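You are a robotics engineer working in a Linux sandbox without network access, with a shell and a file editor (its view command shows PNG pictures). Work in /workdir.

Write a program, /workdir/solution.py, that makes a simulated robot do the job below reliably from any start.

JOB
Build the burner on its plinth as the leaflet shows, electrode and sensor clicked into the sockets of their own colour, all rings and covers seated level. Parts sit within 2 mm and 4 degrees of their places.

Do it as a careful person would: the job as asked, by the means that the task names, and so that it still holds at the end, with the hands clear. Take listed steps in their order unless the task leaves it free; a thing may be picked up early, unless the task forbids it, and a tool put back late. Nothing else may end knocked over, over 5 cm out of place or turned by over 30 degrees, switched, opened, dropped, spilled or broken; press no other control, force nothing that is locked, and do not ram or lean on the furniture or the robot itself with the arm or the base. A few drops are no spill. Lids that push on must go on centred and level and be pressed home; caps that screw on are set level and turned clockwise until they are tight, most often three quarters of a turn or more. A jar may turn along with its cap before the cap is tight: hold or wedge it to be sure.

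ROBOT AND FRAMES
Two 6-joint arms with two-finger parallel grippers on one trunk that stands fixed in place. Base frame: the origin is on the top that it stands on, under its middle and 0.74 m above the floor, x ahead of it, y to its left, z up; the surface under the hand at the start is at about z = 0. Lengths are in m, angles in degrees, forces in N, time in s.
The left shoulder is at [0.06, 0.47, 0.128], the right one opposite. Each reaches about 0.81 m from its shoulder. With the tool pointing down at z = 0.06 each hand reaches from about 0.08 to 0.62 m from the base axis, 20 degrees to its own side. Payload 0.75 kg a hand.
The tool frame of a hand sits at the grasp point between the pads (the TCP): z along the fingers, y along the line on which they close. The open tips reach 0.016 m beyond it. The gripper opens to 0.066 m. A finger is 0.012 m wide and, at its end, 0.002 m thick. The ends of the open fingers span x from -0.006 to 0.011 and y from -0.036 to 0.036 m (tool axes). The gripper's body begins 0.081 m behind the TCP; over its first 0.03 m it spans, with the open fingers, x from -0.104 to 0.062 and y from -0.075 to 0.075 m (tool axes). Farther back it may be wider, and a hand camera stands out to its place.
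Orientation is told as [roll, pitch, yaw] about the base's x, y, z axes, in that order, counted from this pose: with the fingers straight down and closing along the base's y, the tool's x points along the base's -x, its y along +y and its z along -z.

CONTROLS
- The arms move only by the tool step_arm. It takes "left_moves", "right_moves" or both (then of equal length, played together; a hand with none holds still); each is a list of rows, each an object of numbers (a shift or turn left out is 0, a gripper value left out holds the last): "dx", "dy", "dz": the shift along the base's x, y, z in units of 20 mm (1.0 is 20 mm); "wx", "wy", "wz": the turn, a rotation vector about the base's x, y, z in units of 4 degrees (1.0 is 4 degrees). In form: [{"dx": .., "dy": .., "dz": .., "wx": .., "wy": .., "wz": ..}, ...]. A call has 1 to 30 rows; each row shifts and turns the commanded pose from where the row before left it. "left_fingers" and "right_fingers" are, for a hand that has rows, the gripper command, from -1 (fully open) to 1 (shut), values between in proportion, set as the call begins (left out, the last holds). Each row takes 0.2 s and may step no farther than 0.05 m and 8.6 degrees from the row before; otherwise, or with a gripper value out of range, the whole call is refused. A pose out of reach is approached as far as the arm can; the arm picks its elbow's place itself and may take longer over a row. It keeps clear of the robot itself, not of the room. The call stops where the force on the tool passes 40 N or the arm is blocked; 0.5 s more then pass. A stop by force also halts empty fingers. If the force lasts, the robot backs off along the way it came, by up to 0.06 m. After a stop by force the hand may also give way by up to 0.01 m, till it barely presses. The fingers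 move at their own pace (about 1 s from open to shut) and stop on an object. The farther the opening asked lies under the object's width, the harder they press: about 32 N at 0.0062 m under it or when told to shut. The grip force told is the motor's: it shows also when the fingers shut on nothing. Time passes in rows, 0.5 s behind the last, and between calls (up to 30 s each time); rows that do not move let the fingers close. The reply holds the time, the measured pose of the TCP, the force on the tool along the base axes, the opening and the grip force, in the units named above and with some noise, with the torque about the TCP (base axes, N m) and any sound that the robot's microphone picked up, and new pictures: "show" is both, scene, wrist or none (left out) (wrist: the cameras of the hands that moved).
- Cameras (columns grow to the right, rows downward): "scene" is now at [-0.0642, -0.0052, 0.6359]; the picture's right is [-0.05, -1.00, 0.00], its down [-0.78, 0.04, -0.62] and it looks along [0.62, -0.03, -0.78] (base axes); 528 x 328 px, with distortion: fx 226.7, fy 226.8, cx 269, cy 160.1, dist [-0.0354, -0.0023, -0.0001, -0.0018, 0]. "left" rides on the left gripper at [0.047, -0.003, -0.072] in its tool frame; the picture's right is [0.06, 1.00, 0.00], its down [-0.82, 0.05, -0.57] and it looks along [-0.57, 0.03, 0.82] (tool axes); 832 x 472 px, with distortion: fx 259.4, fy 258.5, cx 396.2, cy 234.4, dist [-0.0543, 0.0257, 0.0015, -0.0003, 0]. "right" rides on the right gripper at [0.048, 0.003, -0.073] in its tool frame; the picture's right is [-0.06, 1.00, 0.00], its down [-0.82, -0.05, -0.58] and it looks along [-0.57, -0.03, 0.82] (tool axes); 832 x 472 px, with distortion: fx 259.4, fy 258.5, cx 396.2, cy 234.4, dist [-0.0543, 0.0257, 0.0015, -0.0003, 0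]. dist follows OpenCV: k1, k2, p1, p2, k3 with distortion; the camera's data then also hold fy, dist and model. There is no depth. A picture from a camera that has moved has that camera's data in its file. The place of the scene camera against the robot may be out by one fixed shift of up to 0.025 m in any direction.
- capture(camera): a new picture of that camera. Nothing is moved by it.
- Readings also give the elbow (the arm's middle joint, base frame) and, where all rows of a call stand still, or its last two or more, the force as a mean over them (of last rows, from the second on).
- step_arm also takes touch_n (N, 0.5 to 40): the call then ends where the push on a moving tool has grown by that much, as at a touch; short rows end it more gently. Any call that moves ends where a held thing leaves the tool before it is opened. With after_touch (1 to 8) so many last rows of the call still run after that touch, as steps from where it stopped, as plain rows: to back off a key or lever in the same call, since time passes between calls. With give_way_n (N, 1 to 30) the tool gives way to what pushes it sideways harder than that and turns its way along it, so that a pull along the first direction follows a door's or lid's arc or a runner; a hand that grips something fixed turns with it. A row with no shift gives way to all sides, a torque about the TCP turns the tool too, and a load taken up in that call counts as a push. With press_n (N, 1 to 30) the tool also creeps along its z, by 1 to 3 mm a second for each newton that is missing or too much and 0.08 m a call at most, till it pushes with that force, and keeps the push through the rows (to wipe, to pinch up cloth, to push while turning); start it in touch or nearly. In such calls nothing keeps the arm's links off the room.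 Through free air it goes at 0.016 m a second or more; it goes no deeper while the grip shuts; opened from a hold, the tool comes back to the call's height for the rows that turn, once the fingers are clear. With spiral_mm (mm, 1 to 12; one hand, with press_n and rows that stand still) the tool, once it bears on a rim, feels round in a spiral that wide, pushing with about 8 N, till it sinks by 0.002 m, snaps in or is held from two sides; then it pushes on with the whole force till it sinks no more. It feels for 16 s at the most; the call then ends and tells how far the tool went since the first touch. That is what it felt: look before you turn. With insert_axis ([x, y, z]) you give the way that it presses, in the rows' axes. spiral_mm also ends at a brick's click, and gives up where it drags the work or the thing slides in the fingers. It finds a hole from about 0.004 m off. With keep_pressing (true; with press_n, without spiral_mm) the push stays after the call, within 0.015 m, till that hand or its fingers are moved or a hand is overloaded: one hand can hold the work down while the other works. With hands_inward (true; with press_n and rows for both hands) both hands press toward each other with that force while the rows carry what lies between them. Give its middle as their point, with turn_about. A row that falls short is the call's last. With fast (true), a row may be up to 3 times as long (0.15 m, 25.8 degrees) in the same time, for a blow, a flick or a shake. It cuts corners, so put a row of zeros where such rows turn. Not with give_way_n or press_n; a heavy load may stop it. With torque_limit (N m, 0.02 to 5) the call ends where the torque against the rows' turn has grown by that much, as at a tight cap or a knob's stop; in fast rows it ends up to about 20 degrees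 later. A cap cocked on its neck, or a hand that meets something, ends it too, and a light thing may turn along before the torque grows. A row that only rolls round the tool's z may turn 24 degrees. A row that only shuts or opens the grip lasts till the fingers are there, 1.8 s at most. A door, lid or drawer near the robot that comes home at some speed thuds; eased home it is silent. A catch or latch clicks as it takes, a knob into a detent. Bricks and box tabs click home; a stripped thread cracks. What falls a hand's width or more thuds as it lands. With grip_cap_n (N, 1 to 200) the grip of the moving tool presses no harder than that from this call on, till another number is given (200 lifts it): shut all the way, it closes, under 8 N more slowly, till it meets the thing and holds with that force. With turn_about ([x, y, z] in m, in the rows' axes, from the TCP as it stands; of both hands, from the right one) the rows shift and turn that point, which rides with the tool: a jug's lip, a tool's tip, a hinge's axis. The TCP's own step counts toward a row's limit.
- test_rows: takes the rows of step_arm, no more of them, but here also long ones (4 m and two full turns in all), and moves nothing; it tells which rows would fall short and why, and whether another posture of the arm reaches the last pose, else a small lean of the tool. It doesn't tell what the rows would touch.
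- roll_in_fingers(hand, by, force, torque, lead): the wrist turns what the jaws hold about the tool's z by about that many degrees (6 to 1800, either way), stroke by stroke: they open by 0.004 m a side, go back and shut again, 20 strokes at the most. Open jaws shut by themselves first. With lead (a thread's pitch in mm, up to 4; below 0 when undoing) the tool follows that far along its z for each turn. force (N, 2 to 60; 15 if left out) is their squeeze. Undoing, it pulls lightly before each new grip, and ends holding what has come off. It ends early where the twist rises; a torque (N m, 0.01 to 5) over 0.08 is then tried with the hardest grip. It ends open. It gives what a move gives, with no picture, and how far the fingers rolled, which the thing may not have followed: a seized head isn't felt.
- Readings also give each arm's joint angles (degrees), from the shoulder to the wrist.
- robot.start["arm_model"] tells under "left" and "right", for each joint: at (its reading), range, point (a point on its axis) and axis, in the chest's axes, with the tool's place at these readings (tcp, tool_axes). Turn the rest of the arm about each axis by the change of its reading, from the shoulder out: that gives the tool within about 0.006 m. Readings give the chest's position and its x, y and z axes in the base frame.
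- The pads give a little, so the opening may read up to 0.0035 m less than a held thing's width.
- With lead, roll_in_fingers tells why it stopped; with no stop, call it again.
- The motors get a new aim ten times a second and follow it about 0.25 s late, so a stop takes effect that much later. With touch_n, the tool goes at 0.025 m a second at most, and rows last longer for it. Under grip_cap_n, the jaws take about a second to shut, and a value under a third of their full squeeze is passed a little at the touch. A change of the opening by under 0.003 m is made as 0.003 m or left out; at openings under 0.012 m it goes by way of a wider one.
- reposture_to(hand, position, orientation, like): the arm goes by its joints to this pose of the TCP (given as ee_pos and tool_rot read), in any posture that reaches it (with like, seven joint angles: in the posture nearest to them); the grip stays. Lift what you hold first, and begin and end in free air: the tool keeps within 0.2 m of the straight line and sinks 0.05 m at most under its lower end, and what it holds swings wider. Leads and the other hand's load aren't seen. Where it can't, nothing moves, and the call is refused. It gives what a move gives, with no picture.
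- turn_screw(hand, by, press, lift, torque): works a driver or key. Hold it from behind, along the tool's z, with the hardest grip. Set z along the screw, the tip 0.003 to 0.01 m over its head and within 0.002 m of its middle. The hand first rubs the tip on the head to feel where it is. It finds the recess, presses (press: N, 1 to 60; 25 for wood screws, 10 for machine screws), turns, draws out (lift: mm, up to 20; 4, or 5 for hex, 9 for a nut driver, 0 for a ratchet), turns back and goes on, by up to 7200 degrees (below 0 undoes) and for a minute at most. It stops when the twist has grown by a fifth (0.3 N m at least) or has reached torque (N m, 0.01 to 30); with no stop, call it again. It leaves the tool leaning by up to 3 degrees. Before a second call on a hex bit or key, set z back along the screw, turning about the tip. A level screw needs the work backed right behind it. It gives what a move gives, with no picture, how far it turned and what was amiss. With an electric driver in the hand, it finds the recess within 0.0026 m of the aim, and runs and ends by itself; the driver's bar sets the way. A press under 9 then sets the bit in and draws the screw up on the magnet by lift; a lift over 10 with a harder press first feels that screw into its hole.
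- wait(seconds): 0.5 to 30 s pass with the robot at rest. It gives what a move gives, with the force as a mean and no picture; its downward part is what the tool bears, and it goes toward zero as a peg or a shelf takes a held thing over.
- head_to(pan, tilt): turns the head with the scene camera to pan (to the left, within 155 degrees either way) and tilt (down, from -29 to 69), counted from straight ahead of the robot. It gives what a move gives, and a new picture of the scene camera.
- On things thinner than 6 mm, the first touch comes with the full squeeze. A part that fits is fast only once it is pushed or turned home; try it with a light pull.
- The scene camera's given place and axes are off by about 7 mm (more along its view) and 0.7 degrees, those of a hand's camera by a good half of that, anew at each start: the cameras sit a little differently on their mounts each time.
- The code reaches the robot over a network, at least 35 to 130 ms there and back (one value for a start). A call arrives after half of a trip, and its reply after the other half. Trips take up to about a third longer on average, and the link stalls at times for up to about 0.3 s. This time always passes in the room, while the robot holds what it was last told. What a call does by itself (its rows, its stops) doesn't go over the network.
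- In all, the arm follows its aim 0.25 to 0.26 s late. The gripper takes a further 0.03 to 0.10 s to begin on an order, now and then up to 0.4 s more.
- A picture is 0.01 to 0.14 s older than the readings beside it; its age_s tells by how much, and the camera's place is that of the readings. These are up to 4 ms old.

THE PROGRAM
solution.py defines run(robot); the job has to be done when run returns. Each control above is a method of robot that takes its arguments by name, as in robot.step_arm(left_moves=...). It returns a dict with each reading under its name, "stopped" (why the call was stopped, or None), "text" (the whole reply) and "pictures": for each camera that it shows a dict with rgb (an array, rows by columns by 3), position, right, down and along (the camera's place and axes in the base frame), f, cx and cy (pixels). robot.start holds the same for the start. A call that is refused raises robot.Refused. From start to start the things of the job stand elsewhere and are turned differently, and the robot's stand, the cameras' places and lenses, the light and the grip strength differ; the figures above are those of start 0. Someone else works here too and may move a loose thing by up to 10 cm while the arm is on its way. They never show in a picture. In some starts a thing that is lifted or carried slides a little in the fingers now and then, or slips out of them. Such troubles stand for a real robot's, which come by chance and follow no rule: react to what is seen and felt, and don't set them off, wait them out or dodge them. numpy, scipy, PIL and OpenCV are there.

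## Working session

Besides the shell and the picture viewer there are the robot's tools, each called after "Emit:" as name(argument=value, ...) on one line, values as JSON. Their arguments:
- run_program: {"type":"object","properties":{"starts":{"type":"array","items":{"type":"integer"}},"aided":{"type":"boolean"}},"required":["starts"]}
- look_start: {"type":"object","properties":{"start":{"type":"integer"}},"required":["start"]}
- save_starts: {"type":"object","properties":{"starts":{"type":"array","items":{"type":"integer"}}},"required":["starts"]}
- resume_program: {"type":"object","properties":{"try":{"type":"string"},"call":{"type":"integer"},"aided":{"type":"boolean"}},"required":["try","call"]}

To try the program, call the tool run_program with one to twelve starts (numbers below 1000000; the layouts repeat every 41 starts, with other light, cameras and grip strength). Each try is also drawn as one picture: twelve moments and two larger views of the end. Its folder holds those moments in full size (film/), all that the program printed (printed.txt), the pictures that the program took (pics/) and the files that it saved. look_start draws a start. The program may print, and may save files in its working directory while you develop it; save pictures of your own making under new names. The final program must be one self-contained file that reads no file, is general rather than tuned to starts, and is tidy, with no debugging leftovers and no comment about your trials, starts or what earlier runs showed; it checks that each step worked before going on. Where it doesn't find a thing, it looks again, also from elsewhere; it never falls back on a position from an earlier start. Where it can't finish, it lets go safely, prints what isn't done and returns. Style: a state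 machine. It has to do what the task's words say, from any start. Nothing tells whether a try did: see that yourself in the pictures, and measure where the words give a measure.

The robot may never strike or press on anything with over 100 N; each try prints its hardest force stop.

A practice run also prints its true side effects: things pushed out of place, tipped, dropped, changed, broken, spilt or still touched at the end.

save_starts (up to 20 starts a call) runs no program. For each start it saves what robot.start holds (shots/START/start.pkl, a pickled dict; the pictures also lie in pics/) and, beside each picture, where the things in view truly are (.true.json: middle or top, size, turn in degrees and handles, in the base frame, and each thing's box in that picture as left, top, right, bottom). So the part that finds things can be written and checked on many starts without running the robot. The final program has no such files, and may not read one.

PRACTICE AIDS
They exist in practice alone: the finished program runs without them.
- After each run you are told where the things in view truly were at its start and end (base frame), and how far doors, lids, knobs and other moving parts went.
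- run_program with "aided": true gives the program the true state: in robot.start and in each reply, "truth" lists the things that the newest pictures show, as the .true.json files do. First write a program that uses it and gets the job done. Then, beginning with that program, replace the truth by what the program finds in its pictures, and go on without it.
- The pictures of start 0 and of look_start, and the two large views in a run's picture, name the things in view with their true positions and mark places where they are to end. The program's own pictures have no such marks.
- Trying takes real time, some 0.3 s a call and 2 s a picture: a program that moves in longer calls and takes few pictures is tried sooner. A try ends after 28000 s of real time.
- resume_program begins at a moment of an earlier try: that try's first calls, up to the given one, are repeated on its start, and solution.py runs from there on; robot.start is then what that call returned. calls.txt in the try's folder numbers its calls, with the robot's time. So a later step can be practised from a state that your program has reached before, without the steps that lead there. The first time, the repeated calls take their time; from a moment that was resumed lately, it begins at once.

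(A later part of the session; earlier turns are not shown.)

```bash
cd /workdir; cat src/a_math.py src/b_shape.py src/c_parts.py src/d_view.py
```

```text
import collections
import copy
import functools
import itertools
import re

import cv2
import numpy as np
from scipy.linalg import eigh
from scipy.optimize import least_squares
from scipy.spatial.transform import Rotation

MM = 0.001
DEG = np.pi / 180
UP = np.array([0.0, 0.0, 1.0])
FINGERS_DOWN = np.diag([-1.0, 1.0, -1.0])


# ---------------------------------------------------------------- rigid motions

def turn(vector):
    return cv2.Rodrigues(np.asarray(vector, float))[0]


def turn_vector(matrix):
    return Rotation.from_matrix(matrix).as_rotvec()


def pose(place=(0, 0, 0), axes=None):
    result = np.eye(4)
    result[:3, 3] = place
    if axes is not None:
        result[:3, :3] = axes
    return result


def level_pose(x, y, z, yaw=0.0):
    return pose((x, y, z), turn(UP * yaw))


def hand_pose(place, yaw, pitch=0.0):
    return pose(place, turn(UP * yaw) @ turn([0, pitch, 0]) @ FINGERS_DOWN)


def inverse(frame):
    return pose(-frame[:3, :3].T @ frame[:3, 3], frame[:3, :3].T)


def carry(frame, points):
    return np.asarray(points, float) @ frame[:3, :3].T + frame[:3, 3]


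def nudged(frame, step):
    """The frame shifted by step[:3] and turned about its origin by step[3:], both in the outer axes."""
    return pose(frame[:3, 3] + step[:3], turn(step[3:]) @ frame[:3, :3])


def shifted(frame, shift):
    return pose(frame[:3, 3] + shift, frame[:3, :3])


def gap(goal, frame):
    """The step for which nudged(frame, step) is the goal; also for stacks of frames."""
    turned = turn_vector(goal[..., :3, :3] @ np.swapaxes(frame[..., :3, :3], -1, -2))
    return np.concatenate([goal[..., :3, 3] - frame[..., :3, 3], turned], -1)


def cross_matrix(v):
    return np.array([[0, -v[2], v[1]], [v[2], 0, -v[0]], [-v[1], v[0], 0.0]])


def wrap(angle):
    return (angle + np.pi) % (2 * np.pi) - np.pi


def yaw_of(frame):
    return np.arctan2(frame[1, 0], frame[0, 0])


def tilt_of(frame):
    return np.arccos(np.clip(frame[2, 2], -1, 1))


def unit(v):
    return v / (np.linalg.norm(v, axis=-1, keepdims=True) + 1e-12)


def squared_up(columns):
    return Rotation.from_matrix(np.array(columns, float).T).as_matrix()


# ---------------------------------------------------------------- shapes

class Shape:
    """Turned bodies and straight edges, given in mm in a thing's own frame (z up from its foot).

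    A body is ((x, y), corners): the place of its axis and the (radius, height) corners of its section.
    A smooth shape shows no edges but its contour.
    """

    def __init__(self, bodies=(), lines=(), smooth=False):
        self.bodies, self.lines, self.smooth = list(bodies), list(lines), smooth
        points, tangents, faces = [], [], []
        for axis, corners in bodies:
            for (radius, height), following in zip(corners, corners[1:]):
                faces.append((*axis, radius, height, *following))
            for radius, height in set(corners):
                if radius > 0:
                    angle = np.linspace(0, 2 * np.pi, 14 + int(1.4 * radius), endpoint=False)
                    outward = np.c_[np.cos(angle), np.sin(angle), 0 * angle]
                    points.append(outward * radius + (*axis, height))
                    tangents.append(np.cross(UP, outward))
        for start, end in np.array(lines, float):
            count = max(6, int(np.linalg.norm(end - start) / 4))
            points.append(start + np.outer((np.arange(count) + 0.5) / count, end - start))
            tangents.append(np.tile(unit(end - start), (count, 1)))
        self.points = np.vstack(points) * MM
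        self.tangents = np.vstack(tangents)
        self.faces = np.array(faces, float).reshape(-1, 6) * MM
        self.height = self.points[:, 2].max()
        self.radius = np.hypot(*self.points[:, :2].T).max()

    def joined(self, other, place):
        """This shape with another one standing on it at that place (mm)."""
        bodies = [(np.add(axis, place[:2]), [(radius, height + place[2]) for radius, height in corners])
                  for axis, corners in other.bodies]
        return Shape(self.bodies + bodies, self.lines + [np.add(line, place) for line in other.lines])

    def skin(self):
        """Points about a millimetre apart all over the turned faces."""
        found = []
        for x, y, r0, z0, r1, z1 in self.faces:
            for share in np.linspace(0, 1, 3 + int(np.hypot(r1 - r0, z1 - z0) / MM))[1:-1]:
                radius, height = r0 + share * (r1 - r0), z0 + share * (z1 - z0)
                angle = np.linspace(0, 2 * np.pi, 4 + int(6 * radius / MM), endpoint=False)
                found.append(np.c_[x + radius * np.cos(angle), y + radius * np.sin(angle), height + 0 * angle])
        return np.vstack(found)

    def flanks(self, eye):
        """Points along the contours of the outer walls, as seen from the eye."""
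        found = [np.zeros((0, 3))]
        for x, y, radius, low, upper_radius, high in self.faces:
            distance = np.hypot(eye[0] - x, eye[1] - y)
            if radius == upper_radius and high - low > 4 * MM and distance > 1.2 * radius:
                heights = np.arange(low + MM, high - MM / 2, 1.5 * MM)
                for side in (-1, 1):
                    angle = np.arctan2(eye[1] - y, eye[0] - x) + side * np.arccos(radius / distance)
                    found.append(np.outer(heights, UP) + (x + radius * np.cos(angle), y + radius * np.sin(angle), 0))
        return np.vstack(found)

    def hides(self, points, eye):
        """Which of the points lie behind one of the faces, as seen from the eye."""
        way = unit(eye - points)
        x, y, r0, z0, r1, z1 = self.faces.T
        px, py, pz = points[:, :1] - x, points[:, 1:2] - y, points[:, 2:] - z0
        wx, wy, wz = way[:, :1], way[:, 1:2], way[:, 2:] + 1e-9
        rise = np.where(z1 == z0, 1e-6, z1 - z0)
        slope = (r1 - r0) / rise
        radius, growth = r0 + slope * pz, slope * wz
        a = wx * wx + wy * wy - growth * growth
        b = px * wx + py * wy - radius * growth
        square = b * b - a * (px * px + py * py - radius * radius)
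        hidden = np.zeros(len(points), bool)
        for sign in (-1, 1):
            distance = (sign * np.sqrt(np.abs(square)) - b) / a
            share = (pz + distance * wz) / rise
            hidden |= ((square > 0) & (distance > 0.5 * MM) & (share >= 0) & (share <= 1)).any(1)
        return hidden

    def outline(self, eye):
        """The edge points that can be seen from the eye, with their tangents."""
        flanks = self.flanks(eye)
        points = np.vstack([self.points, flanks])
        tangents = np.vstack([self.tangents, np.tile(UP, (len(flanks), 1))])
        shown = ~self.hides(points, eye)
        if self.smooth:
            shown &= ~self.hides(points, 2 * points - eye)
        return points[shown], tangents[shown]


def rectangle(half_x, half_y, height):
    corners = [(half_x * a, half_y * b, height) for a, b in ((1, 1), (-1, 1), (-1, -1), (1, -1))]
    return list(zip(corners, corners[1:] + corners[:1]))


# ---------------------------------------------------------------- the burner and the fingers

SOCKETS = ((-32.55, 0), (0, 32.55))

PLINTH_RINGS = [((0, 0), [(58.8, 31), (58.8, 45), (51.5, 45), (50.1, 43.45), (50.1, 32)]),
                ((0, 0), [(17.8, 32), (17.8, 45), (12.35, 45), (11.2, 43.6), (11.2, 32)])]
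PLINTH_SOCKETS = [(socket, [(7.45, 32), (7.45, 42.45), (2.75, 42.45), (0, 42.3)]) for socket in SOCKETS]
PLINTH = Shape(PLINTH_RINGS + PLINTH_SOCKETS, rectangle(92, 92, 30.8))
PLINTH_PLAIN = Shape(PLINTH_RINGS, rectangle(92, 92, 30.8))
PLINTH_AFAR = Shape(PLINTH_RINGS, rectangle(92, 92, 30.8) + rectangle(100, 100, 27))
PLINTH_KEYS = Shape(PLINTH_SOCKETS)
PLINTH_BLOCK = Shape(lines=rectangle(101, 101, 32))
HOLDER = Shape(lines=rectangle(50, 12.5, 23))
HOLDER_PLACES = ((30, 0, 13), (-30, 0, 13))
HOLDER_TOP = Shape([(place[:2], [(0, 22.5), (12.5, 22.5)]) for place in HOLDER_PLACES])

PIN = Shape([((0, 0), [(0, 0), (2.2, 0), (2.2, 10), (5.1, 10), (5.1, 32.7), (3, 37.9), (1.3, 37.9), (1.3, 45), (0, 45)])])
PIN_TIP = np.array([0, 0, 44.0]) * MM
TUBE = Shape([((0, 0), [(9.4, 0), (10.85, 0), (10.85, 10.5), (13.5, 10.5), (13.5, 31.6), (12.1, 34), (9.4, 34), (9.4, 0)])])
BRASS_RING = Shape([((0, 0), [(48.2, 1.3), (49.5, 0), (60, 0), (60, 12.6), (59, 14), (49.5, 14), (48.2, 12.7), (48.2, 1.3)])])
BLACK_RING = Shape([((0, 0), [(42.75, 0), (46.4, 0), (46.4, 6), (62.5, 6), (62.5, 10), (60.15, 12.6), (42.75, 13), (42.75, 0)])])
CROWN = Shape([((0, 0), [(14.3, 0), (22, 0), (22, 17.5), (21.4, 19), (15.4, 19), (14.3, 17.5), (14.3, 0)])])
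COVER = Shape([((0, 0), [(0, 0), (13.1, 0), (13.1, 6.3), (24.5, 6.3), (24.5, 12.6), (0, 15)])], smooth=True)

HEAD_RIM = ((0, 0), [(43.3, 0), (50, 0), (50, 6), (60, 6), (60, 16), (47, 16), (47, 20.9), (45.9, 22), (43.3, 22), (43.3, 0)])
HEAD_HUB = ((0, 0), [(14.2, 7), (20.6, 7), (20.6, 16.2), (15.25, 16.2), (14.2, 14.5), (14.2, 7)])
HEAD_EYELETS = [(socket, [(5.6, 8.9), (11.6, 8.9), (11.6, 14.9), (7.1, 14.9), (5.6, 13.25), (5.6, 8.9)]) for socket in SOCKETS]
HEAD_SPOKES = [[turn(UP * angle * DEG) @ (radius, side, 14.5) for radius in (22, 41)]
               for angle in (15, 135, 255, 315) for side in (-2.7, 2.7)]
HEAD = Shape([HEAD_RIM, HEAD_HUB] + HEAD_EYELETS, HEAD_SPOKES)
HEAD_ROUND = Shape([HEAD_RIM, HEAD_HUB])
HEAD_KEYS = Shape(HEAD_EYELETS, HEAD_SPOKES)

FINGER = np.array([(15.8, 17.6, -20.0), (8.6, 2.1, 16.0), (8.6, 0.2, 16.0), (-1.3, 0.2, 16.0), (-23.4, 6.3, -45.2)])
WIDEST = 0.066


def finger_corners(opening):
    """For both fingers the corners (mm, tool frame) of the contour that the hand's camera sees."""
    return [(FINGER + (0, opening / MM / 2, 0)) * (1, side, 1) for side in (1, -1)]


def finger_shape(opening):
    return Shape(lines=[(corners[i], corners[i + 1]) for corners in finger_corners(opening) for i in (0, 2, 3)])


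def hand_points(opening):
    """Points (tool frame) all round both fingers, and on the front of the gripper's body."""
    fingers = []
    for back in (0, 3, 6, 10, 15, 21, 28, 36, 48, 62):
        left, right = -1.3 - 0.37 * back, 8.6 + 0.2 * back
        for x in np.linspace(left, right, 4 + back // 8):
            for y in np.linspace(0.2 + 0.09 * back, 2.1 + 0.43 * back, 2 + back // 12):
                fingers += [(x, side * (opening / MM / 2 + y), 16 - back) for side in (1, -1)]
    body = itertools.product(np.linspace(-104, 62, 7), np.linspace(-75, 75, 7), [-76])
    return np.array(fingers) * MM, np.array(list(body) + [(65, 0, -62)]) * MM

# ---------------------------------------------------------------- pictures

class View:
    """A picture, its lens and the camera's frame (x right, y down, z ahead)."""

    def __init__(self, picture):
        self.image = cv2.GaussianBlur(np.asarray(picture['rgb'], np.float32), (0, 0), 0.5)
        self.focus = np.array([picture['f'], picture.get('fy', picture['f'])])
        self.middle = np.array([picture['cx'], picture['cy']])
        self.distortion = picture.get('dist', [0.0] * 5)
        self.frame = pose(picture['position'], squared_up([picture[name] for name in ('right', 'down', 'along')]))
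        self.grain = float(np.median(np.linalg.norm(np.diff(self.image[::4], axis=1), axis=2)))
        self.brightness = float(np.median(self.image[::4, ::4].mean(2)))
        self.hiders = []
        self.mask([])

    def mask(self, polygons):
        """Leave these polygons and the picture's border out of all searching."""
        self.open = np.pad(np.ones(np.array(self.image.shape[:2]) - 8, np.uint8), 4)
        for polygon in polygons:
            cv2.fillPoly(self.open, [np.int32(polygon)], 0)
            cv2.polylines(self.open, [np.int32(polygon)], True, 0, 9)
        self._slants = None

    def behind(self, *hiders):
        """This picture with things (shape, frame) that hide what lies behind them."""
        view = copy.copy(self)
        view.hiders = list(hiders)
        return view

    def seen_from(self, frame):
        """This picture with its camera told in that frame."""
        view = copy.copy(self)
        view.frame = inverse(frame) @ self.frame
        view.hiders = [(shape, inverse(frame) @ place) for shape, place in self.hiders]
        return view

    def pixels(self, points):
        """Pixels of points in the base frame; points outside the lens's cone come out far off the picture."""
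        local = (points - self.frame[:3, 3]) @ self.frame[:3, :3]
        depth = np.maximum(local[..., 2], 1e-3)
        x, y = local[..., 0] / depth, local[..., 1] / depth
        k1, k2, p1, p2, k3 = self.distortion
        r2 = x * x + y * y
        scale = 1 + r2 * (k1 + r2 * (k2 + r2 * k3))
        plane = np.stack([x * scale + 2 * p1 * x * y + p2 * (r2 + 2 * x * x),
                          y * scale + 2 * p2 * x * y + p1 * (r2 + 2 * y * y)], -1)
        return np.where((r2 < 4)[..., None], plane * self.focus + self.middle, -1e3)

    def edge_pixels(self, points, tangents):
        """Pixels of edge points, the edges' normals in the picture, and how long a metre of edge looks."""
        pixels = self.pixels(points)
        along = (self.pixels(points + 1e-4 * tangents) - pixels) / 1e-4
        return pixels, unit(along)[..., ::-1] * (1, -1), np.linalg.norm(along, axis=-1)

    def shows(self, pixels):
        columns = np.clip(np.round(pixels[..., 0]), 0, self.open.shape[1] - 1).astype(int)
        rows = np.clip(np.round(pixels[..., 1]), 0, self.open.shape[0] - 1).astype(int)
        return self.open[rows, columns] > 0

    def unhidden(self, points, hiders):
        """Which points in the base frame this picture shows, with these things in the way."""
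        shown = self.shows(self.pixels(points))
        for hider, place in hiders:
            shown &= ~hider.hides(carry(inverse(place), points), carry(inverse(place), self.frame[:3, 3]))
        return shown

    def outline(self, shape, frame):
        """The shape's edge points and tangents that this picture shows, in the shape's frame."""
        points, tangents = shape.outline(carry(inverse(frame), self.frame[:3, 3]))
        shown = self.unhidden(carry(frame, points), self.hiders)
        return points[shown], tangents[shown]

    def colours(self, shape, frame):
        """The picture's colours at points of the shape's skin that it shows."""
        points = carry(frame, shape.skin[np.linspace(0, len(shape.skin) - 1, 400).astype(int)])
        pixels = self.pixels(points[self.unhidden(points, self.hiders + [(shape, frame)])])
        return sample(self.image, pixels[None])[0] if len(pixels) else np.zeros((0, 3))

    def slants(self):
        """For each pixel the doubled angle of its edge as a vector, of length 0 (no edge) to 1 (a clear one)."""
        if self._slants is None:
            self._slants = edge_slants(self.image, self.grain) * self.open[..., None]
        return self._slants

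    def nearest_edges(self, pixels, normals, reach):
        """How far along each normal the nearest edge lies (px), and how clear it is (0 to 1)."""
        steps = np.arange(-reach - 1, reach + 1.01, 0.25)
        tangents = normals[:, ::-1] * (-1, 1)
        across = pixels[:, None] + normals[:, None] * steps[:, None]
        profile = sum(sample(self.image, across + k * tangents[:, None], cv2.INTER_CUBIC)
                      for k in (-1.5, -0.5, 0.5, 1.5)) / 4
        slope = np.linalg.norm(profile[:, 4:] - profile[:, :-4], axis=2)
        before, here, after = slope[:, :-2], slope[:, 1:-1], slope[:, 2:]
        steps = steps[3:-3]
        peaks = np.where((here > after) & (here >= before), np.maximum(here - 1.2 * self.grain - 0.5, 0), 0)
        best = np.arange(len(pixels)), np.argmax(np.sqrt(peaks) * np.exp(-0.5 * (steps / reach) ** 2), axis=1)
        bend = before[best] - 2 * here[best] + after[best] - 1e-9
        offsets = steps[best[1]] + 0.25 * np.clip(0.5 * (before[best] - after[best]) / bend, -1, 1)
        return offsets, peaks[best] / (peaks[best] + 4)


def sample(image, pixels, method=cv2.INTER_LINEAR):
    return cv2.remap(image, pixels.astype(np.float32), None, method, borderMode=cv2.BORDER_CONSTANT)


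def edge_slants(image, grain):
    smooth = cv2.GaussianBlur(image, (0, 0), 0.8)
    gx, gy = cv2.Sobel(smooth, cv2.CV_32F, 1, 0) / 8, cv2.Sobel(smooth, cv2.CV_32F, 0, 1) / 8
    xx, yy, xy = (gx * gx).sum(2), (gy * gy).sum(2), (gx * gy).sum(2)
    return np.dstack([xx - yy, 2 * xy]) / (xx + yy + (2 + grain) ** 2)[..., None]


# ---------------------------------------------------------------- fitting shapes to pictures

# How far (px) the rounds of a fit look for edges.
WIDE, CLOSE, FINE = (8, 7, 6, 5, 4, 3, 2, 1.5), (4, 3, 2, 2, 1.5, 1.5), (2, 1.5, 1.5)


class Sighting:
    """Where a shape was found, how well that is known, and how much of its outline was met by edges."""

    def __init__(self, frame, certainty, match, count):
        self.frame, self.certainty, self.match, self.count = frame, certainty, match, count


def edge_equations(shape, frame, view, reach):
    """For each outline point: its motion across its edge per step of the frame, the way to go, and a weight."""
    points, tangents = view.outline(shape, frame)
    if not len(points):
        return np.zeros((0, 6)), np.zeros(0), np.zeros(0)
    points = carry(frame, points)
    pixels, normals, _ = view.edge_pixels(points, tangents @ frame[:3, :3].T)
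    offsets, weights = view.nearest_edges(pixels, normals, reach)
    by_shift = np.stack([((view.pixels(points + 1e-5 * axis) - pixels) * normals).sum(1) / 1e-5
                         for axis in np.eye(3)], 1)
    return np.hstack([by_shift, np.cross(points - frame[:3, 3], by_shift)]), offsets, weights


def fit(shape, guess, views, spread, reaches=CLOSE):
    """Draw the shape's outline onto the pictures' edges; spread is the guess's doubt along and about x, y, z."""
    frame, prior = guess, np.diag(np.asarray(spread, float) ** -2.0)
    for reach in reaches:
        rows, offsets, weights = (np.concatenate(column) for column in
                                  zip(*[edge_equations(shape, frame, view, reach) for view in views]))
        step = np.zeros(6)
        for width in (1.0, 0.6, 0.4, 0.3, 0.25):
            trust = weights / (1 + ((offsets - rows @ step) / (width * reach)) ** 2)
            certainty = (rows * trust[:, None]).T @ rows
            step = np.linalg.solve(certainty + prior, rows.T @ (trust * offsets) + prior @ gap(guess, frame))
        frame = nudged(frame, step)
    met = weights * np.exp(-((offsets - rows @ step) / 0.7) ** 2)
    ways = unit(rows[:, :3])
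    met_by_way = eigh((ways * met[:, None]).T @ ways, ways.T @ ways + 1e-3 * np.eye(3), eigvals_only=True)
    return Sighting(frame, certainty, np.prod(np.abs(met_by_way)) ** (1 / 3), len(met))


def edge_scores(shape, frames, views, most_points=120):
    """For each of many frames that are much alike, how well the shape's outline runs along edges there."""
    scores, count = np.zeros(len(frames)), 10
    for view in views:
        points, tangents = view.outline(shape, frames[len(frames) // 2])
        if len(points):
            some = np.linspace(0, len(points) - 1, min(most_points, len(points))).astype(int)
            axes = frames[:, :3, :3].transpose(0, 2, 1)
            pixels, normals, _ = view.edge_pixels(points[some] @ axes + frames[:, None, :3, 3], tangents[some] @ axes)
            slants = sample(view.slants(), pixels)
            nx, ny = normals[..., 0], normals[..., 1]
            scores += (slants[..., 0] * (nx * nx - ny * ny) + slants[..., 1] * 2 * nx * ny).sum(1)
            count += len(some)
    return scores / count


def best_fit(shape, frames, views, spread, keep=3, reaches=CLOSE):
    """The best of the fits that start from the likeliest frames."""
    likeliest = frames[np.argsort(-edge_scores(shape, frames, views))[:keep]]
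    return max((fit(shape, frame, views, spread, reaches) for frame in likeliest), key=lambda sighting: sighting.match)


def grid(width, step, third=0.0, third_step=1.0):
    """Vectors on a grid that reaches out by width in x and y, and by third in z."""
    lines = [np.arange(-round(w / s), round(w / s) + 1) * s for w, s in ((width, step), (width, step), (third, third_step))]
    return np.array(list(itertools.product(*lines)))


def around(frame, shifts=((0, 0, 0),), turns=((0, 0, 0),), height=0.0):
    """The frame, turned in each way about its point at that height, and shifted in each way."""
    axes = Rotation.from_rotvec(np.array(turns, float)).as_matrix() @ frame[:3, :3]
    frames = np.tile(np.eye(4), (len(axes), len(shifts), 1, 1))
    frames[..., :3, :3] = axes[:, None]
    frames[..., :3, 3] = (carry(frame, UP * height) - axes[:, :, 2] * height)[:, None] + shifts
    return frames.reshape(-1, 4, 4)


# ---------------------------------------------------------------- the table seen from above

class Chart:
    """A grid over the part of the table that the arms work on; rows run along x, columns along y."""

    def __init__(self, step):
        self.step, self.corner = step, np.array([0.04, -0.72])
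        self.places = self.corner + step * np.moveaxis(np.mgrid[:int(0.62 / step), :int(1.38 / step)], 0, -1)

    def cells(self, points):
        cells = np.round((points[..., :2] - self.corner) / self.step).astype(int)
        return tuple(np.moveaxis(np.clip(cells, 0, np.array(self.places.shape[:2]) - 1), -1, 0))

    def laid(self, view, height):
        """The picture as laid onto the level plane at that height, and where it shows that plane."""
        pixels = view.pixels(np.dstack([self.places, np.full(self.places.shape[:2], height)]))
        return sample(view.image, pixels), view.shows(pixels)

    def spots(self, shape, frames, views, keep, region=True):
        """The likeliest poses of a shape that stands like one of the frames, but anywhere in the region."""
        layers = functools.cache(lambda level: self.edges(views, level * 4 * MM))
        scores = np.array([self.votes(shape, frame, layers) for frame in frames])
        best = scores.max(0)
        peaks = np.argwhere(region & (best == cv2.dilate(best, np.ones((15, 15)))))
        peaks = peaks[np.argsort(-best[tuple(peaks.T)])[:keep]]
        return [shifted(frames[scores[:, row, column].argmax()], (*self.places[row, column], 0)) for row, column in peaks]

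    def votes(self, shape, frame, layers):
        """For each cell, how well the outline of the shape, shifted there, runs along edges."""
        points, tangents = shape.outline(carry(inverse(frame), UP * 0.4))
        points, tangents = carry(frame, points), tangents @ frame[:3, :3].T
        levels = np.round(points[:, 2] / (4 * MM)).astype(int)
        size = int(np.abs(points[:, :2]).max() / self.step) + 1
        cells = np.round(points[:, :2] / self.step).astype(int) + size
        doubled = 2 * np.arctan2(tangents[:, 1], tangents[:, 0])
        weights = np.c_[np.cos(doubled), -np.sin(doubled), np.ones(len(doubled))]
        votes = np.zeros((3,) + self.places.shape[:2], np.float32)
        for level in set(levels):
            kernel = np.zeros((2 * size + 1, 2 * size + 1, 3), np.float32)
            np.add.at(kernel, tuple(cells[levels == level].T), weights[levels == level])
            for k in range(3):
                votes[k] += cv2.filter2D(layers(level)[k], -1, kernel[..., k], borderType=cv2.BORDER_CONSTANT)
        return (votes[0] + votes[1]) / (votes[2] + 0.4 * len(points))

    def edges(self, views, height):
        """The sums over the pictures of both parts of their edges' slants at that height, and of their cover."""
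        total = np.zeros((3,) + self.places.shape[:2], np.float32)
        for view in views:
            image, shown = self.laid(view, height)
            shown = cv2.erode(np.uint8(shown), np.ones((3, 3)))
            total += np.moveaxis(np.dstack([edge_slants(image, view.grain), shown]), -1, 0) * shown
        return total
```

```bash
cd /workdir; cat src/e_arm.py src/f_bench.py
```

```text
# ---------------------------------------------------------------- the arms

class Trouble(Exception):
    """A step did not work out."""


class Arm:
    """One arm with its gripper and camera. Poses are true ones, as far as base, offsets, flange and mount are known.

    The joints are soft and sticky: each stays put while its aim is within PLAY of it, and a small step
    ends within SCATTER of where it should. STIFFNESS is in N m per radian.
    """

    JOINTS = [0, 1, 3, 4, 5, 6]
    SHOULDER = np.eye(6)[1]
    PLAY = np.array([0.2, 1.2, 0.35, 0.2, 0.2, 0.2]) * DEG
    SCATTER = np.array([0.05, 0, 0, 0.1, 0.15, 0.15]) * DEG
    STIFFNESS = np.array([230.0, 230.0, 450.0, 130.0, 130.0, 130.0])
    BEARING = 0.9 * DEG
    MOST_SAG = np.array([15 * MM] * 3 + [3 * DEG] * 3)
    LOWEST = np.array([-160, -95, 18, -120, 25, -165]) * DEG
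    HIGHEST = np.array([160, 66, 165, 120, 122, 165]) * DEG

    def __init__(self, robot, side):
        self.robot, self.side = robot, side
        self.sign = 1 if side == 'left' else -1
        model, chest = robot.start['arm_model'][side], np.array(robot.start['chest position'])
        self.model_joints = np.array(model['at'])[self.JOINTS] * DEG
        self.model_tool = pose(np.array(model['tcp']) + chest, squared_up(model['tool_axes']))
        self.pivots = np.array(model['point'])[self.JOINTS] + chest
        self.axes = unit(np.array(model['axis'])[self.JOINTS])
        self.set_errors(np.zeros(18))
        self.latched, self.drag = False, self.PLAY[1]
        self.read(robot.start)
        self.nominal_mount = inverse(self.reading) @ View(robot.start['pictures'][side]).frame
        self.mount = self.nominal_mount
        self.aim = self.joints
        self.command = pose(self.reading[:3, 3], FINGERS_DOWN)
        self.sag = gap(self.reading, self.command)

    def set_errors(self, errors):
        """Take these errors of the joints' readings, of the flange's pose and of the base's pose, six each."""
        self.errors, self.offsets = errors, errors[:6]
        self.flange = nudged(np.eye(4), errors[6:12])
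        self.base = nudged(pose(self.pivots[0]), errors[12:]) @ pose(-self.pivots[0])

    def kinematics(self, joints):
        """The tool's frame as the motors tell it, and its Jacobian, for one or many sets of joint angles."""
        frame = np.broadcast_to(np.eye(4), joints.shape[:-1] + (4, 4))
        axes, pivots = [], []
        for axis, pivot, angle in zip(self.axes, self.pivots, np.moveaxis(joints - self.model_joints, -1, 0)):
            axes.append(frame[..., :3, :3] @ axis)
            pivots.append(frame[..., :3, :3] @ pivot + frame[..., :3, 3])
            twist = pose(np.cross(pivot, axis), cross_matrix(axis)) - np.diag([0, 0, 0, 1])
            angle = angle[..., None, None]
            frame = frame @ (np.eye(4) + np.sin(angle) * twist + (1 - np.cos(angle)) * (twist @ twist))
        frame = frame @ self.model_tool
        axes, levers = np.stack(axes, -2), frame[..., None, :3, 3] - np.stack(pivots, -2)
        return frame, np.swapaxes(np.concatenate([np.cross(axes, levers), axes], -1), -1, -2)

    def tool(self, joints=None):
        return self.base @ self.kinematics((self.joints if joints is None else joints) + self.offsets)[0] @ self.flange

    def heading(self, places):
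        return np.arctan2(places[..., 1] - self.pivots[0, 1], places[..., 0] - self.pivots[0, 0])

    def solve(self, goals, seeds=None):
        """Joint angles for one or many tool poses, and by how much they keep inside the limits (below 0: no way)."""
        goals = inverse(self.base) @ np.asarray(goals) @ inverse(self.flange)
        joints = seeds
        if seeds is None:
            heading = self.heading(goals[..., :3, 3])
            joints = np.zeros(heading.shape + (6,)) + np.array([0, 15, 75, 0, 80, 0]) * DEG
            joints[..., 0] = heading * self.axes[0, 2]
            roll = wrap(heading - np.arctan2(-goals[..., 0, 1], goals[..., 1, 1]))
            joints[..., 5] = roll * self.axes[0, 2]
        for _ in range(20):
            frames, jacobians = self.kinematics(joints + self.offsets)
            errors = gap(goals, frames)
            reached = np.abs(errors).max(-1) < 1e-5
            if reached.all():
                break
            transposed = np.swapaxes(jacobians, -1, -2)
            steps = np.linalg.solve(transposed @ jacobians + 1e-6 * np.eye(6), transposed @ errors[..., None])[..., 0]
            joints = joints + steps / np.maximum(1, np.abs(steps).max(-1, keepdims=True) / 0.3)
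        joints = wrap(joints)
        return joints, np.where(reached, np.minimum(joints - self.LOWEST, self.HIGHEST - joints).min(-1), -1.0)

    def read(self, reply):
        """Take in a reply; the joint angles are refined by the tool's pose, which is told more finely."""
        turned = Rotation.from_euler('xyz', reply[self.side + '_tool_rot'], degrees=True).as_matrix()
        self.reading = pose(reply[self.side + '_ee_pos'], turned @ FINGERS_DOWN)
        self.opening = reply[self.side + '_opening']
        self.force = np.array(reply[self.side + '_contact_force'])
        for sound in re.findall(r'snap|pop', ' '.join(re.findall(r'heard:.*', reply.get('text', '')))):
            self.latched = sound == 'snap'
        trace('heard', re.findall(r'heard:.*', reply.get('text', ''))) if 'heard' in reply.get('text', '') else None
        joints = np.array(reply[self.side + '_joint angles'])[self.JOINTS] * DEG
        frame, jacobian = self.kinematics(joints)
        weights = np.array([10.0] * 3 + [1.0] * 3)
        self.joints = joints + np.linalg.lstsq(np.vstack([jacobian * weights[:, None], np.eye(6)]),
                                               np.r_[gap(self.reading, frame) * weights, np.zeros(6)], rcond=None)[0]

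    def rows_to(self, aims, split=True):
        """The rows that take the joints' aim through the given ones, and the command that they end on."""
        rows, command = [], self.command
        for frame in self.kinematics(np.array(aims))[0]:
            step = gap(nudged(frame, -self.sag), command)
            command = nudged(command, step)
            count = int(max(np.linalg.norm(step[:3]) / 0.049, np.linalg.norm(step[3:]) / (8.4 * DEG))) * split + 1
            row = np.r_[step[:3] / 0.02, step[3:] / (4 * DEG)] / count
            rows += [dict(zip(('dx', 'dy', 'dz', 'wx', 'wy', 'wz'), row.tolist()))] * count
        return rows, command

    def send(self, aims, in_touch=False, **options):
        """Play the aims. In free air, what the joints then lag behind by more than their play is put down to sag."""
        rows, command = self.rows_to(aims)
        for first in range(0, len(rows), 30):
            last = first + 30 >= len(rows)
            reply = self.robot.step_arm(**{self.side + '_moves': rows[first:first + 30]}, **(options if last else {}))
            self.read(reply)
            if reply['stopped'] or 'out of reach' in reply['text']:
                trace('!!', reply['stopped'], [line[:200] for line in reply['text'].split('\n') if 'reach' in line])
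                self.command, self.aim = self.reading, self.joints
                self.sag = self.sag.clip(-self.MOST_SAG, self.MOST_SAG)
                if in_touch or np.linalg.norm(gap(self.tool(aims[-1]), self.tool())[:3]) < 0.015:
                    return reply
                raise Trouble('the arm was stopped on its way')
        self.command, self.aim = command, np.array(aims[-1])
        if not in_touch:
            self.aim = self.joints + np.clip(self.aim - self.joints, -self.PLAY, self.PLAY)
            self.sag = gap(self.kinematics(self.aim)[0], self.command)
        return reply

    def led(self, path):
        """Aims that run ahead of a path of joint angles by the joints' play."""
        steps = np.diff(np.vstack([self.joints, path]), axis=0)
        return path + self.PLAY * np.clip(steps / (0.1 * DEG), -1, 1)

    def line_to(self, goal, start, stride):
        """Joint angles along the straight line from the start's joint angles to a tool pose."""
        origin = self.tool(start)
        way = gap(goal, origin)
        count = int(max(np.linalg.norm(way[:3]) / stride, np.linalg.norm(way[3:]) / (5 * DEG))) + 1
        frames = [nudged(origin, way * (i + 1) / count) for i in range(count)]
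        return self.solve(frames, np.tile(start, (count, 1)))[0]

    def arc_to(self, goal, start):
        """Joint angles that swing from the start's to a tool pose, with the tool in a flat arch."""
        end, origin = self.solve(goal)[0], self.tool(start)
        distance = np.linalg.norm(goal[:3, 3] - origin[:3, 3])
        count = int(max(distance / 0.03, np.abs(end - start).max() / (7 * DEG))) + 3
        shares = (1 - np.cos(np.pi * np.arange(1, count + 1) / count)) / 2
        path = start + np.outer(shares, end - start)
        frames = self.tool(path)
        arch = min(0.1 * distance, 0.02) * np.sin(np.pi * shares)
        frames[:, 2, 3] = origin[2, 3] + shares * (goal[2, 3] - origin[2, 3]) + arch
        arched, margins = self.solve(frames, path)
        return np.where(margins[:, None] > 0, arched, path)

    def glide(self, goal, stride=0.012, **options):
        return self.send(self.led(self.line_to(goal, self.joints, stride)), **options)

    def swing(self, goal, **options):
        reply = self.send(self.led(self.arc_to(goal, self.joints)), **options)
        trace('swing', self.side, fmt(gap(goal, self.tool())), 'q', np.round(self.joints / DEG))
        return reply

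    def allows(self, *goals):
        """Whether the robot finds the way through these poses in reach and clear of itself."""
        path = self.arc_to(goals[0], self.joints)
        for goal in goals[1:]:
            path = np.vstack([path, self.line_to(goal, path[-1], 0.03)])
        rows = self.rows_to(path[::-(len(path) // 30 + 1)][::-1], split=False)[0]
        text = self.robot.test_rows(**{self.side + '_moves': rows})['text']
        trace('allows', text) if 'fall short' in text else None
        return 'fall short' not in text

    def dipped(self, carried, height, joints=None):
        """The joint angles at which the shoulder alone brings a frame that rides with the tool to that height."""
        joints = self.joints if joints is None else joints
        for _ in range(4):
            place = (self.tool(joints) @ carried)[:3, 3]
            joints = joints + self.SHOULDER * (place[2] - height) / np.linalg.norm(place[:2] - self.pivots[0, :2])
        return joints

    def lower_shoulder(self, angle):
        count = int(abs(angle) / (0.3 * DEG)) + 1
        self.send([self.aim + self.SHOULDER * angle * (i + 1) / count for i in range(count)], in_touch=True)

    def ease_shoulder(self):
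        """Take the shoulder's aim back into its play, so that it neither creeps on nor bears down."""
        self.send([np.where(self.SHOULDER, self.joints + self.drag - 0.8 * self.PLAY, self.aim)], in_touch=True)

    def hover(self, carried, height):
        """Come down to that height through free air by the shoulder alone; what it then lags by is its drag."""
        for _ in range(5):
            way = (self.dipped(carried, height) - self.joints)[1]
            if way < 0.13 * DEG:
                break
            self.lower_shoulder(way)
            self.drag = np.clip((self.aim - self.joints)[1], 0.6 * DEG, 2 * DEG)
        trace('hover', round(((self.tool() @ carried)[2, 3] - height) / MM, 1), _, 'drag', round(self.drag / DEG, 2))

    def dip(self, carried, height):
        """From hovering go on down by the shoulder alone, so that the other joints stay as they are."""
        self.lower_shoulder((self.dipped(carried, height) - self.aim)[1] + self.drag)

    def sink(self, carried, height):
        """Dip to that height in steps that bear down only lightly, till there or held up."""
        trace_history = []
        for _ in range(6):
            before, way = self.joints, (self.dipped(carried, height) - self.joints)[1]
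            self.lower_shoulder(before[1] + self.drag + min(way, self.BEARING) - self.aim[1])
            trace_history.append(round(float((self.joints - before)[1] / DEG), 2))
            if way < self.BEARING or (self.joints - before)[1] < 0.2 * self.BEARING:
                break
        trace('sink', trace_history, self.force)

    def stir(self):
        """While the shoulder bears down, lead the tool round a spiral with the wrist; tells whether it then sank."""
        start, wrist = self.joints, [3, 4]
        across = np.linalg.inv(self.kinematics(start)[1][:2, wrist])
        for index in range(1, 16):
            radius, angle = min(1 + 0.15 * index, 2.6) * MM * (index < 15), index * 65 * DEG
            aim, goal = self.aim.copy(), start[wrist] + across @ (radius * np.cos(angle), radius * np.sin(angle))
            aim[wrist] = goal + self.PLAY[wrist] * np.sign(goal - self.joints[wrist])
            self.send([aim], in_touch=True)
            if (self.joints - start)[1] > 0.4 * self.BEARING:
                trace('stir', index, round(float((self.joints - start)[1] / DEG), 2))
                return True
        trace('stir failed', round(float((self.joints - start)[1] / DEG), 2))
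        return False

    def rise(self, height):
        """Go up by about that much by the shoulder alone."""
        start = np.where(self.SHOULDER, self.joints - self.PLAY, self.aim)
        way = self.dipped(np.eye(4), self.tool()[2, 3] + height) - self.joints
        self.send([start + way * share for share in np.linspace(0, 1, 5)], in_touch=True)

    def steer(self, goal, carried, yaw_margin):
        """Turn base and wrist a little, so that a dip takes a frame that rides with the tool through the goal."""
        weights = 1 / np.array([0.6 * MM] * 3 + [1.3 * DEG, 1.3 * DEG, yaw_margin])
        trace_history = []
        for _ in range(7):
            joints = self.dipped(carried, goal[2, 3])
            tool = self.tool(joints)
            error = gap(goal, tool @ carried) * weights
            trace_history.append((round(float(np.linalg.norm(error[:3]) * 0.6), 1), round(float(np.linalg.norm(error[3:])), 1)))
            jacobian = self.kinematics(joints + self.offsets)[1]
            jacobian[:3] -= cross_matrix(tool[:3, :3] @ carried[:3, 3]) @ jacobian[3:]
            step = self.sparing_step(jacobian * weights[:, None], error)
            if not step.any():
                break
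            trace_history.append(''.join(map(str, np.flatnonzero(step))))
            lead = np.maximum((self.aim - self.joints) * np.sign(step), 0.7 * self.PLAY)
            self.send([np.where(step, self.joints + step + np.sign(step) * lead, self.aim)], in_touch=True)
        trace('steer', *trace_history, fmt(error / weights))

    def sparing_step(self, jacobian, error):
        """The step of base and wrist that leaves the least error, counting a cost for each joint that is moved."""
        costs = 0.25 + 0.5 * (jacobian ** 2).sum(0) * self.SCATTER ** 2
        choices = []
        for base, *wrist in itertools.product((False, True), repeat=4):
            used = np.array([base, True, False, *wrist])
            step, columns = np.zeros(6), jacobian[:, used]
            step[used] = np.linalg.solve(columns.T @ columns + np.eye(used.sum()) * 0.03 / DEG ** 2, columns.T @ error)
            choices.append((((error - jacobian @ step) ** 2).sum() + costs[used].sum(), step))
        return min(choices, key=lambda choice: choice[0])[1] * (1 - self.SHOULDER)

    def press(self, force):
        """Aim the soft joints further on, so that the tool bears down harder by that force."""
        way = self.kinematics(self.joints)[1][:3].T @ (-force * UP) / self.STIFFNESS
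        self.send([self.aim + way / 2, self.aim + way], in_touch=True)

    def relax(self):
        self.send([(self.aim + self.joints) / 2, self.joints], in_touch=True)

    def fingers(self, width):
        return {self.side + '_fingers': float(np.clip(1 - 2 * width / WIDEST, -1, 1))}

    def grip(self, width):
        self.send([self.aim], in_touch=True, **self.fingers(width))
        trace('grip', width, self.opening)

    def look(self):
        reply = self.send([self.aim], in_touch=True, show='wrist')
        view = View(reply['pictures'][self.side])
        view.arm, view.joints, view.opening = self, self.joints, self.opening
        self.place(view)
        trace_view(view)
        return view

    def place(self, view):
        """Give a picture of this hand its true camera frame, and mask the fingers in it."""
        view.frame = self.mount
        fingers = []
        for corners, outward in zip(finger_corners(view.opening), (1, -1)):
            pixels = view.pixels(corners * MM)
            edge = view.middle[0] + 1500 * outward
            fingers.append([(edge, pixels[0, 1] - 25), pixels[0] + (60 * outward, -5), *pixels,
                            4 * pixels[4] - 3 * pixels[3], (edge, 2000)])
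        view.mask(fingers)
        view.frame = self.tool(view.joints) @ self.mount


# ---------------------------------------------------------------- finding the plinth and truing the arms on it

def find_square(views, shape, doubt):
    """The best fit of a shape with the plinth's outline anywhere on the table, up to quarter turns."""
    frames = Chart(3 * MM).spots(PLINTH_AFAR, [level_pose(0, 0, 0, yaw * DEG) for yaw in range(0, 90, 3)], views, 3)
    return max((fit(shape, frame, views, [0.01, 0.01, doubt, 100 * doubt * DEG, 100 * doubt * DEG, 3 * DEG]) for frame in frames),
               key=lambda sighting: sighting.match)


class Bench:
    """Both arms, trued on the plinth, and the plinth's frame."""

    # Stations from which a hand looks at the plinth: distance, spin, lean outward and lean sideways.
    FAR_STATIONS = ((0.17, 20, 12, 0), (0.12, 80, 5, 0))
    NEAR_STATIONS = ((0.08, 90, 0, 18), (0.08, 10, 30, 0), (0.07, -80, 0, 0), (0.08, -20, 8, -18))

    def __init__(self, robot):
        self.robot = robot
        self.arms = [Arm(robot, 'left'), Arm(robot, 'right')]
        self.plinth = None
        self.views, self.bearings = [], {}

    def park(self, arm):
        """Lift the hand and take it to its own side, out of the way."""
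        goal = hand_pose((0.24, 0.42 * arm.sign, 0.24), 0.0)
        tool = arm.tool()
        if np.linalg.norm(tool[:3, 3] - goal[:3, 3]) > 0.05:
            if tool[2, 3] < 0.12:
                arm.rise(0.135 - tool[2, 3])
            arm.swing(goal)

    def make_way(self, arm):
        self.park(next(other for other in self.arms if other is not arm))

    def station(self, arm, target, distance, spin, lean, side_lean=0):
        """A pose in easy reach whose fingers point at the target, or as near to it as the arm gets."""
        heading = arm.heading(target)
        outward = np.array([np.cos(heading), np.sin(heading), 0])
        axes = (turn(UP * heading) @ turn([side_lean * DEG, -lean * DEG, 0])
                @ turn(UP * spin * DEG * arm.sign) @ FINGERS_DOWN)
        goals = [pose(target - distance * axes[:, 2] + outward * way * MM, axes)
                 for way in sorted(range(-200, 150, 10), key=abs)]
        return goals[int(np.argmax(arm.solve(goals)[1] > 6 * DEG))]

    def calibrate(self):
        """True both arms on the plinth, which has to stay where it is meanwhile."""
        self.views, self.bearings = [], {}
        for arm in self.arms:
            arm.set_errors(np.zeros(18))
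        self.plinth = before = self.spot_plinth()
        for arm in self.arms:
            self.true_arm(arm)
        if np.linalg.norm(gap(self.spot_plinth(), before)[:2]) > 6 * MM:
            raise Trouble('the plinth was moved')
        self.views = list(self.bearings)
        self.turn_to_sockets()
        trace_keep(self)

    def spot_plinth(self):
        """The plinth's rough pose as the scene camera sees it, turning the head if need be."""
        for arm in self.arms:
            self.park(arm)
        for pan in (0, 20, -20):
            view = View(self.robot.head_to(pan=pan, tilt=54)['pictures']['scene'])
            seen = find_square([view], PLINTH_AFAR, 0.01)
            trace('scene', round(seen.match, 2), seen.frame[:3, 3], yaw_of(seen.frame) / DEG)
            if seen.match > 0.3:
                return level_pose(*seen.frame[:2, 3], 0, yaw_of(seen.frame))
        raise Trouble('the plinth was not found')

    def true_arm(self, arm):
        """Look at the plinth from several sides to learn where this hand and its camera really are."""
        self.make_way(arm)
        for stations, doubt in ((self.FAR_STATIONS, 0.06), (self.NEAR_STATIONS, 0.025)):
            for station in stations:
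                goal = self.station(arm, carry(self.plinth, (0, 0, 0.045)), *station)
                if arm.allows(goal):
                    arm.swing(goal)
                    self.views.append(arm.look())
            own = [view for view in self.views if view.arm is arm]
            self.find_mount(arm, own)
            for view in own:
                if view not in self.bearings:
                    self.take_bearing(view, doubt)
            misfit = self.adjust()
        if misfit > 1 * MM or sum(view in self.bearings for view in own) < 4:
            raise Trouble(f'the {arm.side} arm could not be trued on the plinth')

    def find_mount(self, arm, views):
        """The fingers show in every picture of a hand; where they do tells how its camera is mounted."""
        for view in views:
            view.frame = arm.nominal_mount
            view.mask([])
        shape = finger_shape(views[0].opening)
        seen = best_fit(shape, around(np.eye(4), grid(14 * MM, 1.4 * MM, 18 * MM, 2 * MM)), views, [0.01] * 3 + [0.3 * DEG] * 3)
        arm.mount = inverse(seen.frame) @ arm.nominal_mount
        trace('mount', arm.side, round(seen.match, 2), fmt(gap(seen.frame, np.eye(4))))
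        for view in views:
            arm.place(view)

    def take_bearing(self, view, doubt):
        """Measure the plinth's pose in one picture, searching that far round where it is expected."""
        frame, spread = self.plinth, [0.01] * 3 + [4 * DEG] * 3
        if doubt:
            shifts = grid(doubt, doubt / 16, 0.45 * doubt, 0.11 * doubt)
            frame = best_fit(PLINTH_PLAIN, around(frame, shifts), [view], spread, 4, WIDE).frame
        jolts = around(frame, grid(0, 1, 3 * MM, 1.5 * MM), grid(3 * DEG, 0.75 * DEG, 1.5 * DEG, 0.75 * DEG), 45 * MM)
        seen = best_fit(PLINTH_PLAIN, jolts, [view], spread, 3)
        trace('bearing', view.arm.side, round(seen.match, 2), seen.count, fmt(gap(seen.frame, self.plinth)))
        self.bearings.pop(view, None)
        if seen.match > 0.3 and seen.count > 150:
            scatter = np.linalg.inv(seen.certainty + 1e-3 * np.eye(6)) + np.diag([0.1 * MM] * 3 + [0.03 * DEG] * 3) ** 2
            self.bearings[view] = (view.frame, seen.frame, np.linalg.inv(np.linalg.cholesky(scatter)))

    def adjust(self):
        """Fit the arms' errors and the plinth's pose to all bearings; tells the typical misfit that is left."""
        doubts = np.r_[np.array([0.8, 0.6, 0.8, 2.3, 2.3, 2.3]) * DEG, [0.5 * MM] * 3, [0.3 * DEG] * 3,
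                       6 * MM, 6 * MM, 1.5 * MM, 0.3 * DEG, 0.3 * DEG, 0.1 * DEG]
        start = self.plinth

        def misfits(values):
            for arm, errors in zip(self.arms, values[3:].reshape(2, 18) * doubts):
                arm.set_errors(errors)
            self.plinth = nudged(start, np.array([values[0], values[1], 0, 0, 0, 5 * values[2]]) * 0.01)
            return [gap(camera @ inverse(view.arm.tool(view.joints) @ view.arm.mount) @ self.plinth, seen)
                    for view, (camera, seen, _) in self.bearings.items()]

        def residuals(values):
            weighted = [weight @ misfit for misfit, (_, _, weight) in zip(misfits(values), self.bearings.values())]
            return np.concatenate(weighted + [values[:3] / 4, values[3:]])

        first = np.concatenate([np.zeros(3)] + [arm.errors / doubts for arm in self.arms])
        left = misfits(least_squares(residuals, first, loss='soft_l1', f_scale=2, ftol=1e-4).x)
        for view in self.views:
            view.arm.place(view)
        trace('adjust', self.plinth[:2, 3], round(yaw_of(self.plinth) / DEG, 2), *[f'{np.round(a.offsets / DEG, 2)} {fmt(a.errors[6:12])} {fmt(a.errors[12:])}' for a in self.arms], *['\n      ' + fmt(m) for m in left])
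        return np.median([np.linalg.norm(misfit[:3]) for misfit in left]) if left else np.inf

    def turn_to_sockets(self):
        """Of the plinth's four quarter turns, take the one at which its sockets lie where the model has them."""
        quarters = [self.plinth @ level_pose(0, 0, 0, quarter * np.pi / 2) for quarter in range(4)]
        self.plinth = max(quarters, key=lambda frame: fit(PLINTH_KEYS, frame, self.views, [1e-4] * 6, (1.5,)).match)
        trace('quarter', yaw_of(self.plinth) / DEG, [round(fit(PLINTH_KEYS, frame, self.views, [1e-4] * 6, (1.5,)).match, 2) for frame in quarters])

    def survey(self, arm, sideways=0.0):
        """Pictures from high up that cover this arm's half of the table."""
        self.make_way(arm)
        views = []
        for x, y, lean in ((0.22, 0.15, -10), (0.2, 0.3, -5), (0.33, 0.3, 0), (0.36, 0.3, 15)):
            goal = hand_pose((x, (y + sideways) * arm.sign, 0.26), 0.0, -lean * DEG)
            if arm.allows(goal):
                arm.swing(goal)
                views.append(arm.look())
        return views

    def look_round(self, arm, place):
        """Two close pictures of a place, from different sides."""
        self.make_way(arm)
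        views = []
        for station in ((0, 8, 18), (0, 8, -18), (0, -12, 10), (0, 25, 0), (60, 0, 0), (-60, 0, 0)):
            goal = self.station(arm, place, 0.085, *station)
            if len(views) < 2 and arm.allows(goal):
                arm.swing(goal, **arm.fingers(WIDEST))
                views.append(arm.look())
        if not views:
            raise Trouble('no camera gets near it')
        return views
```

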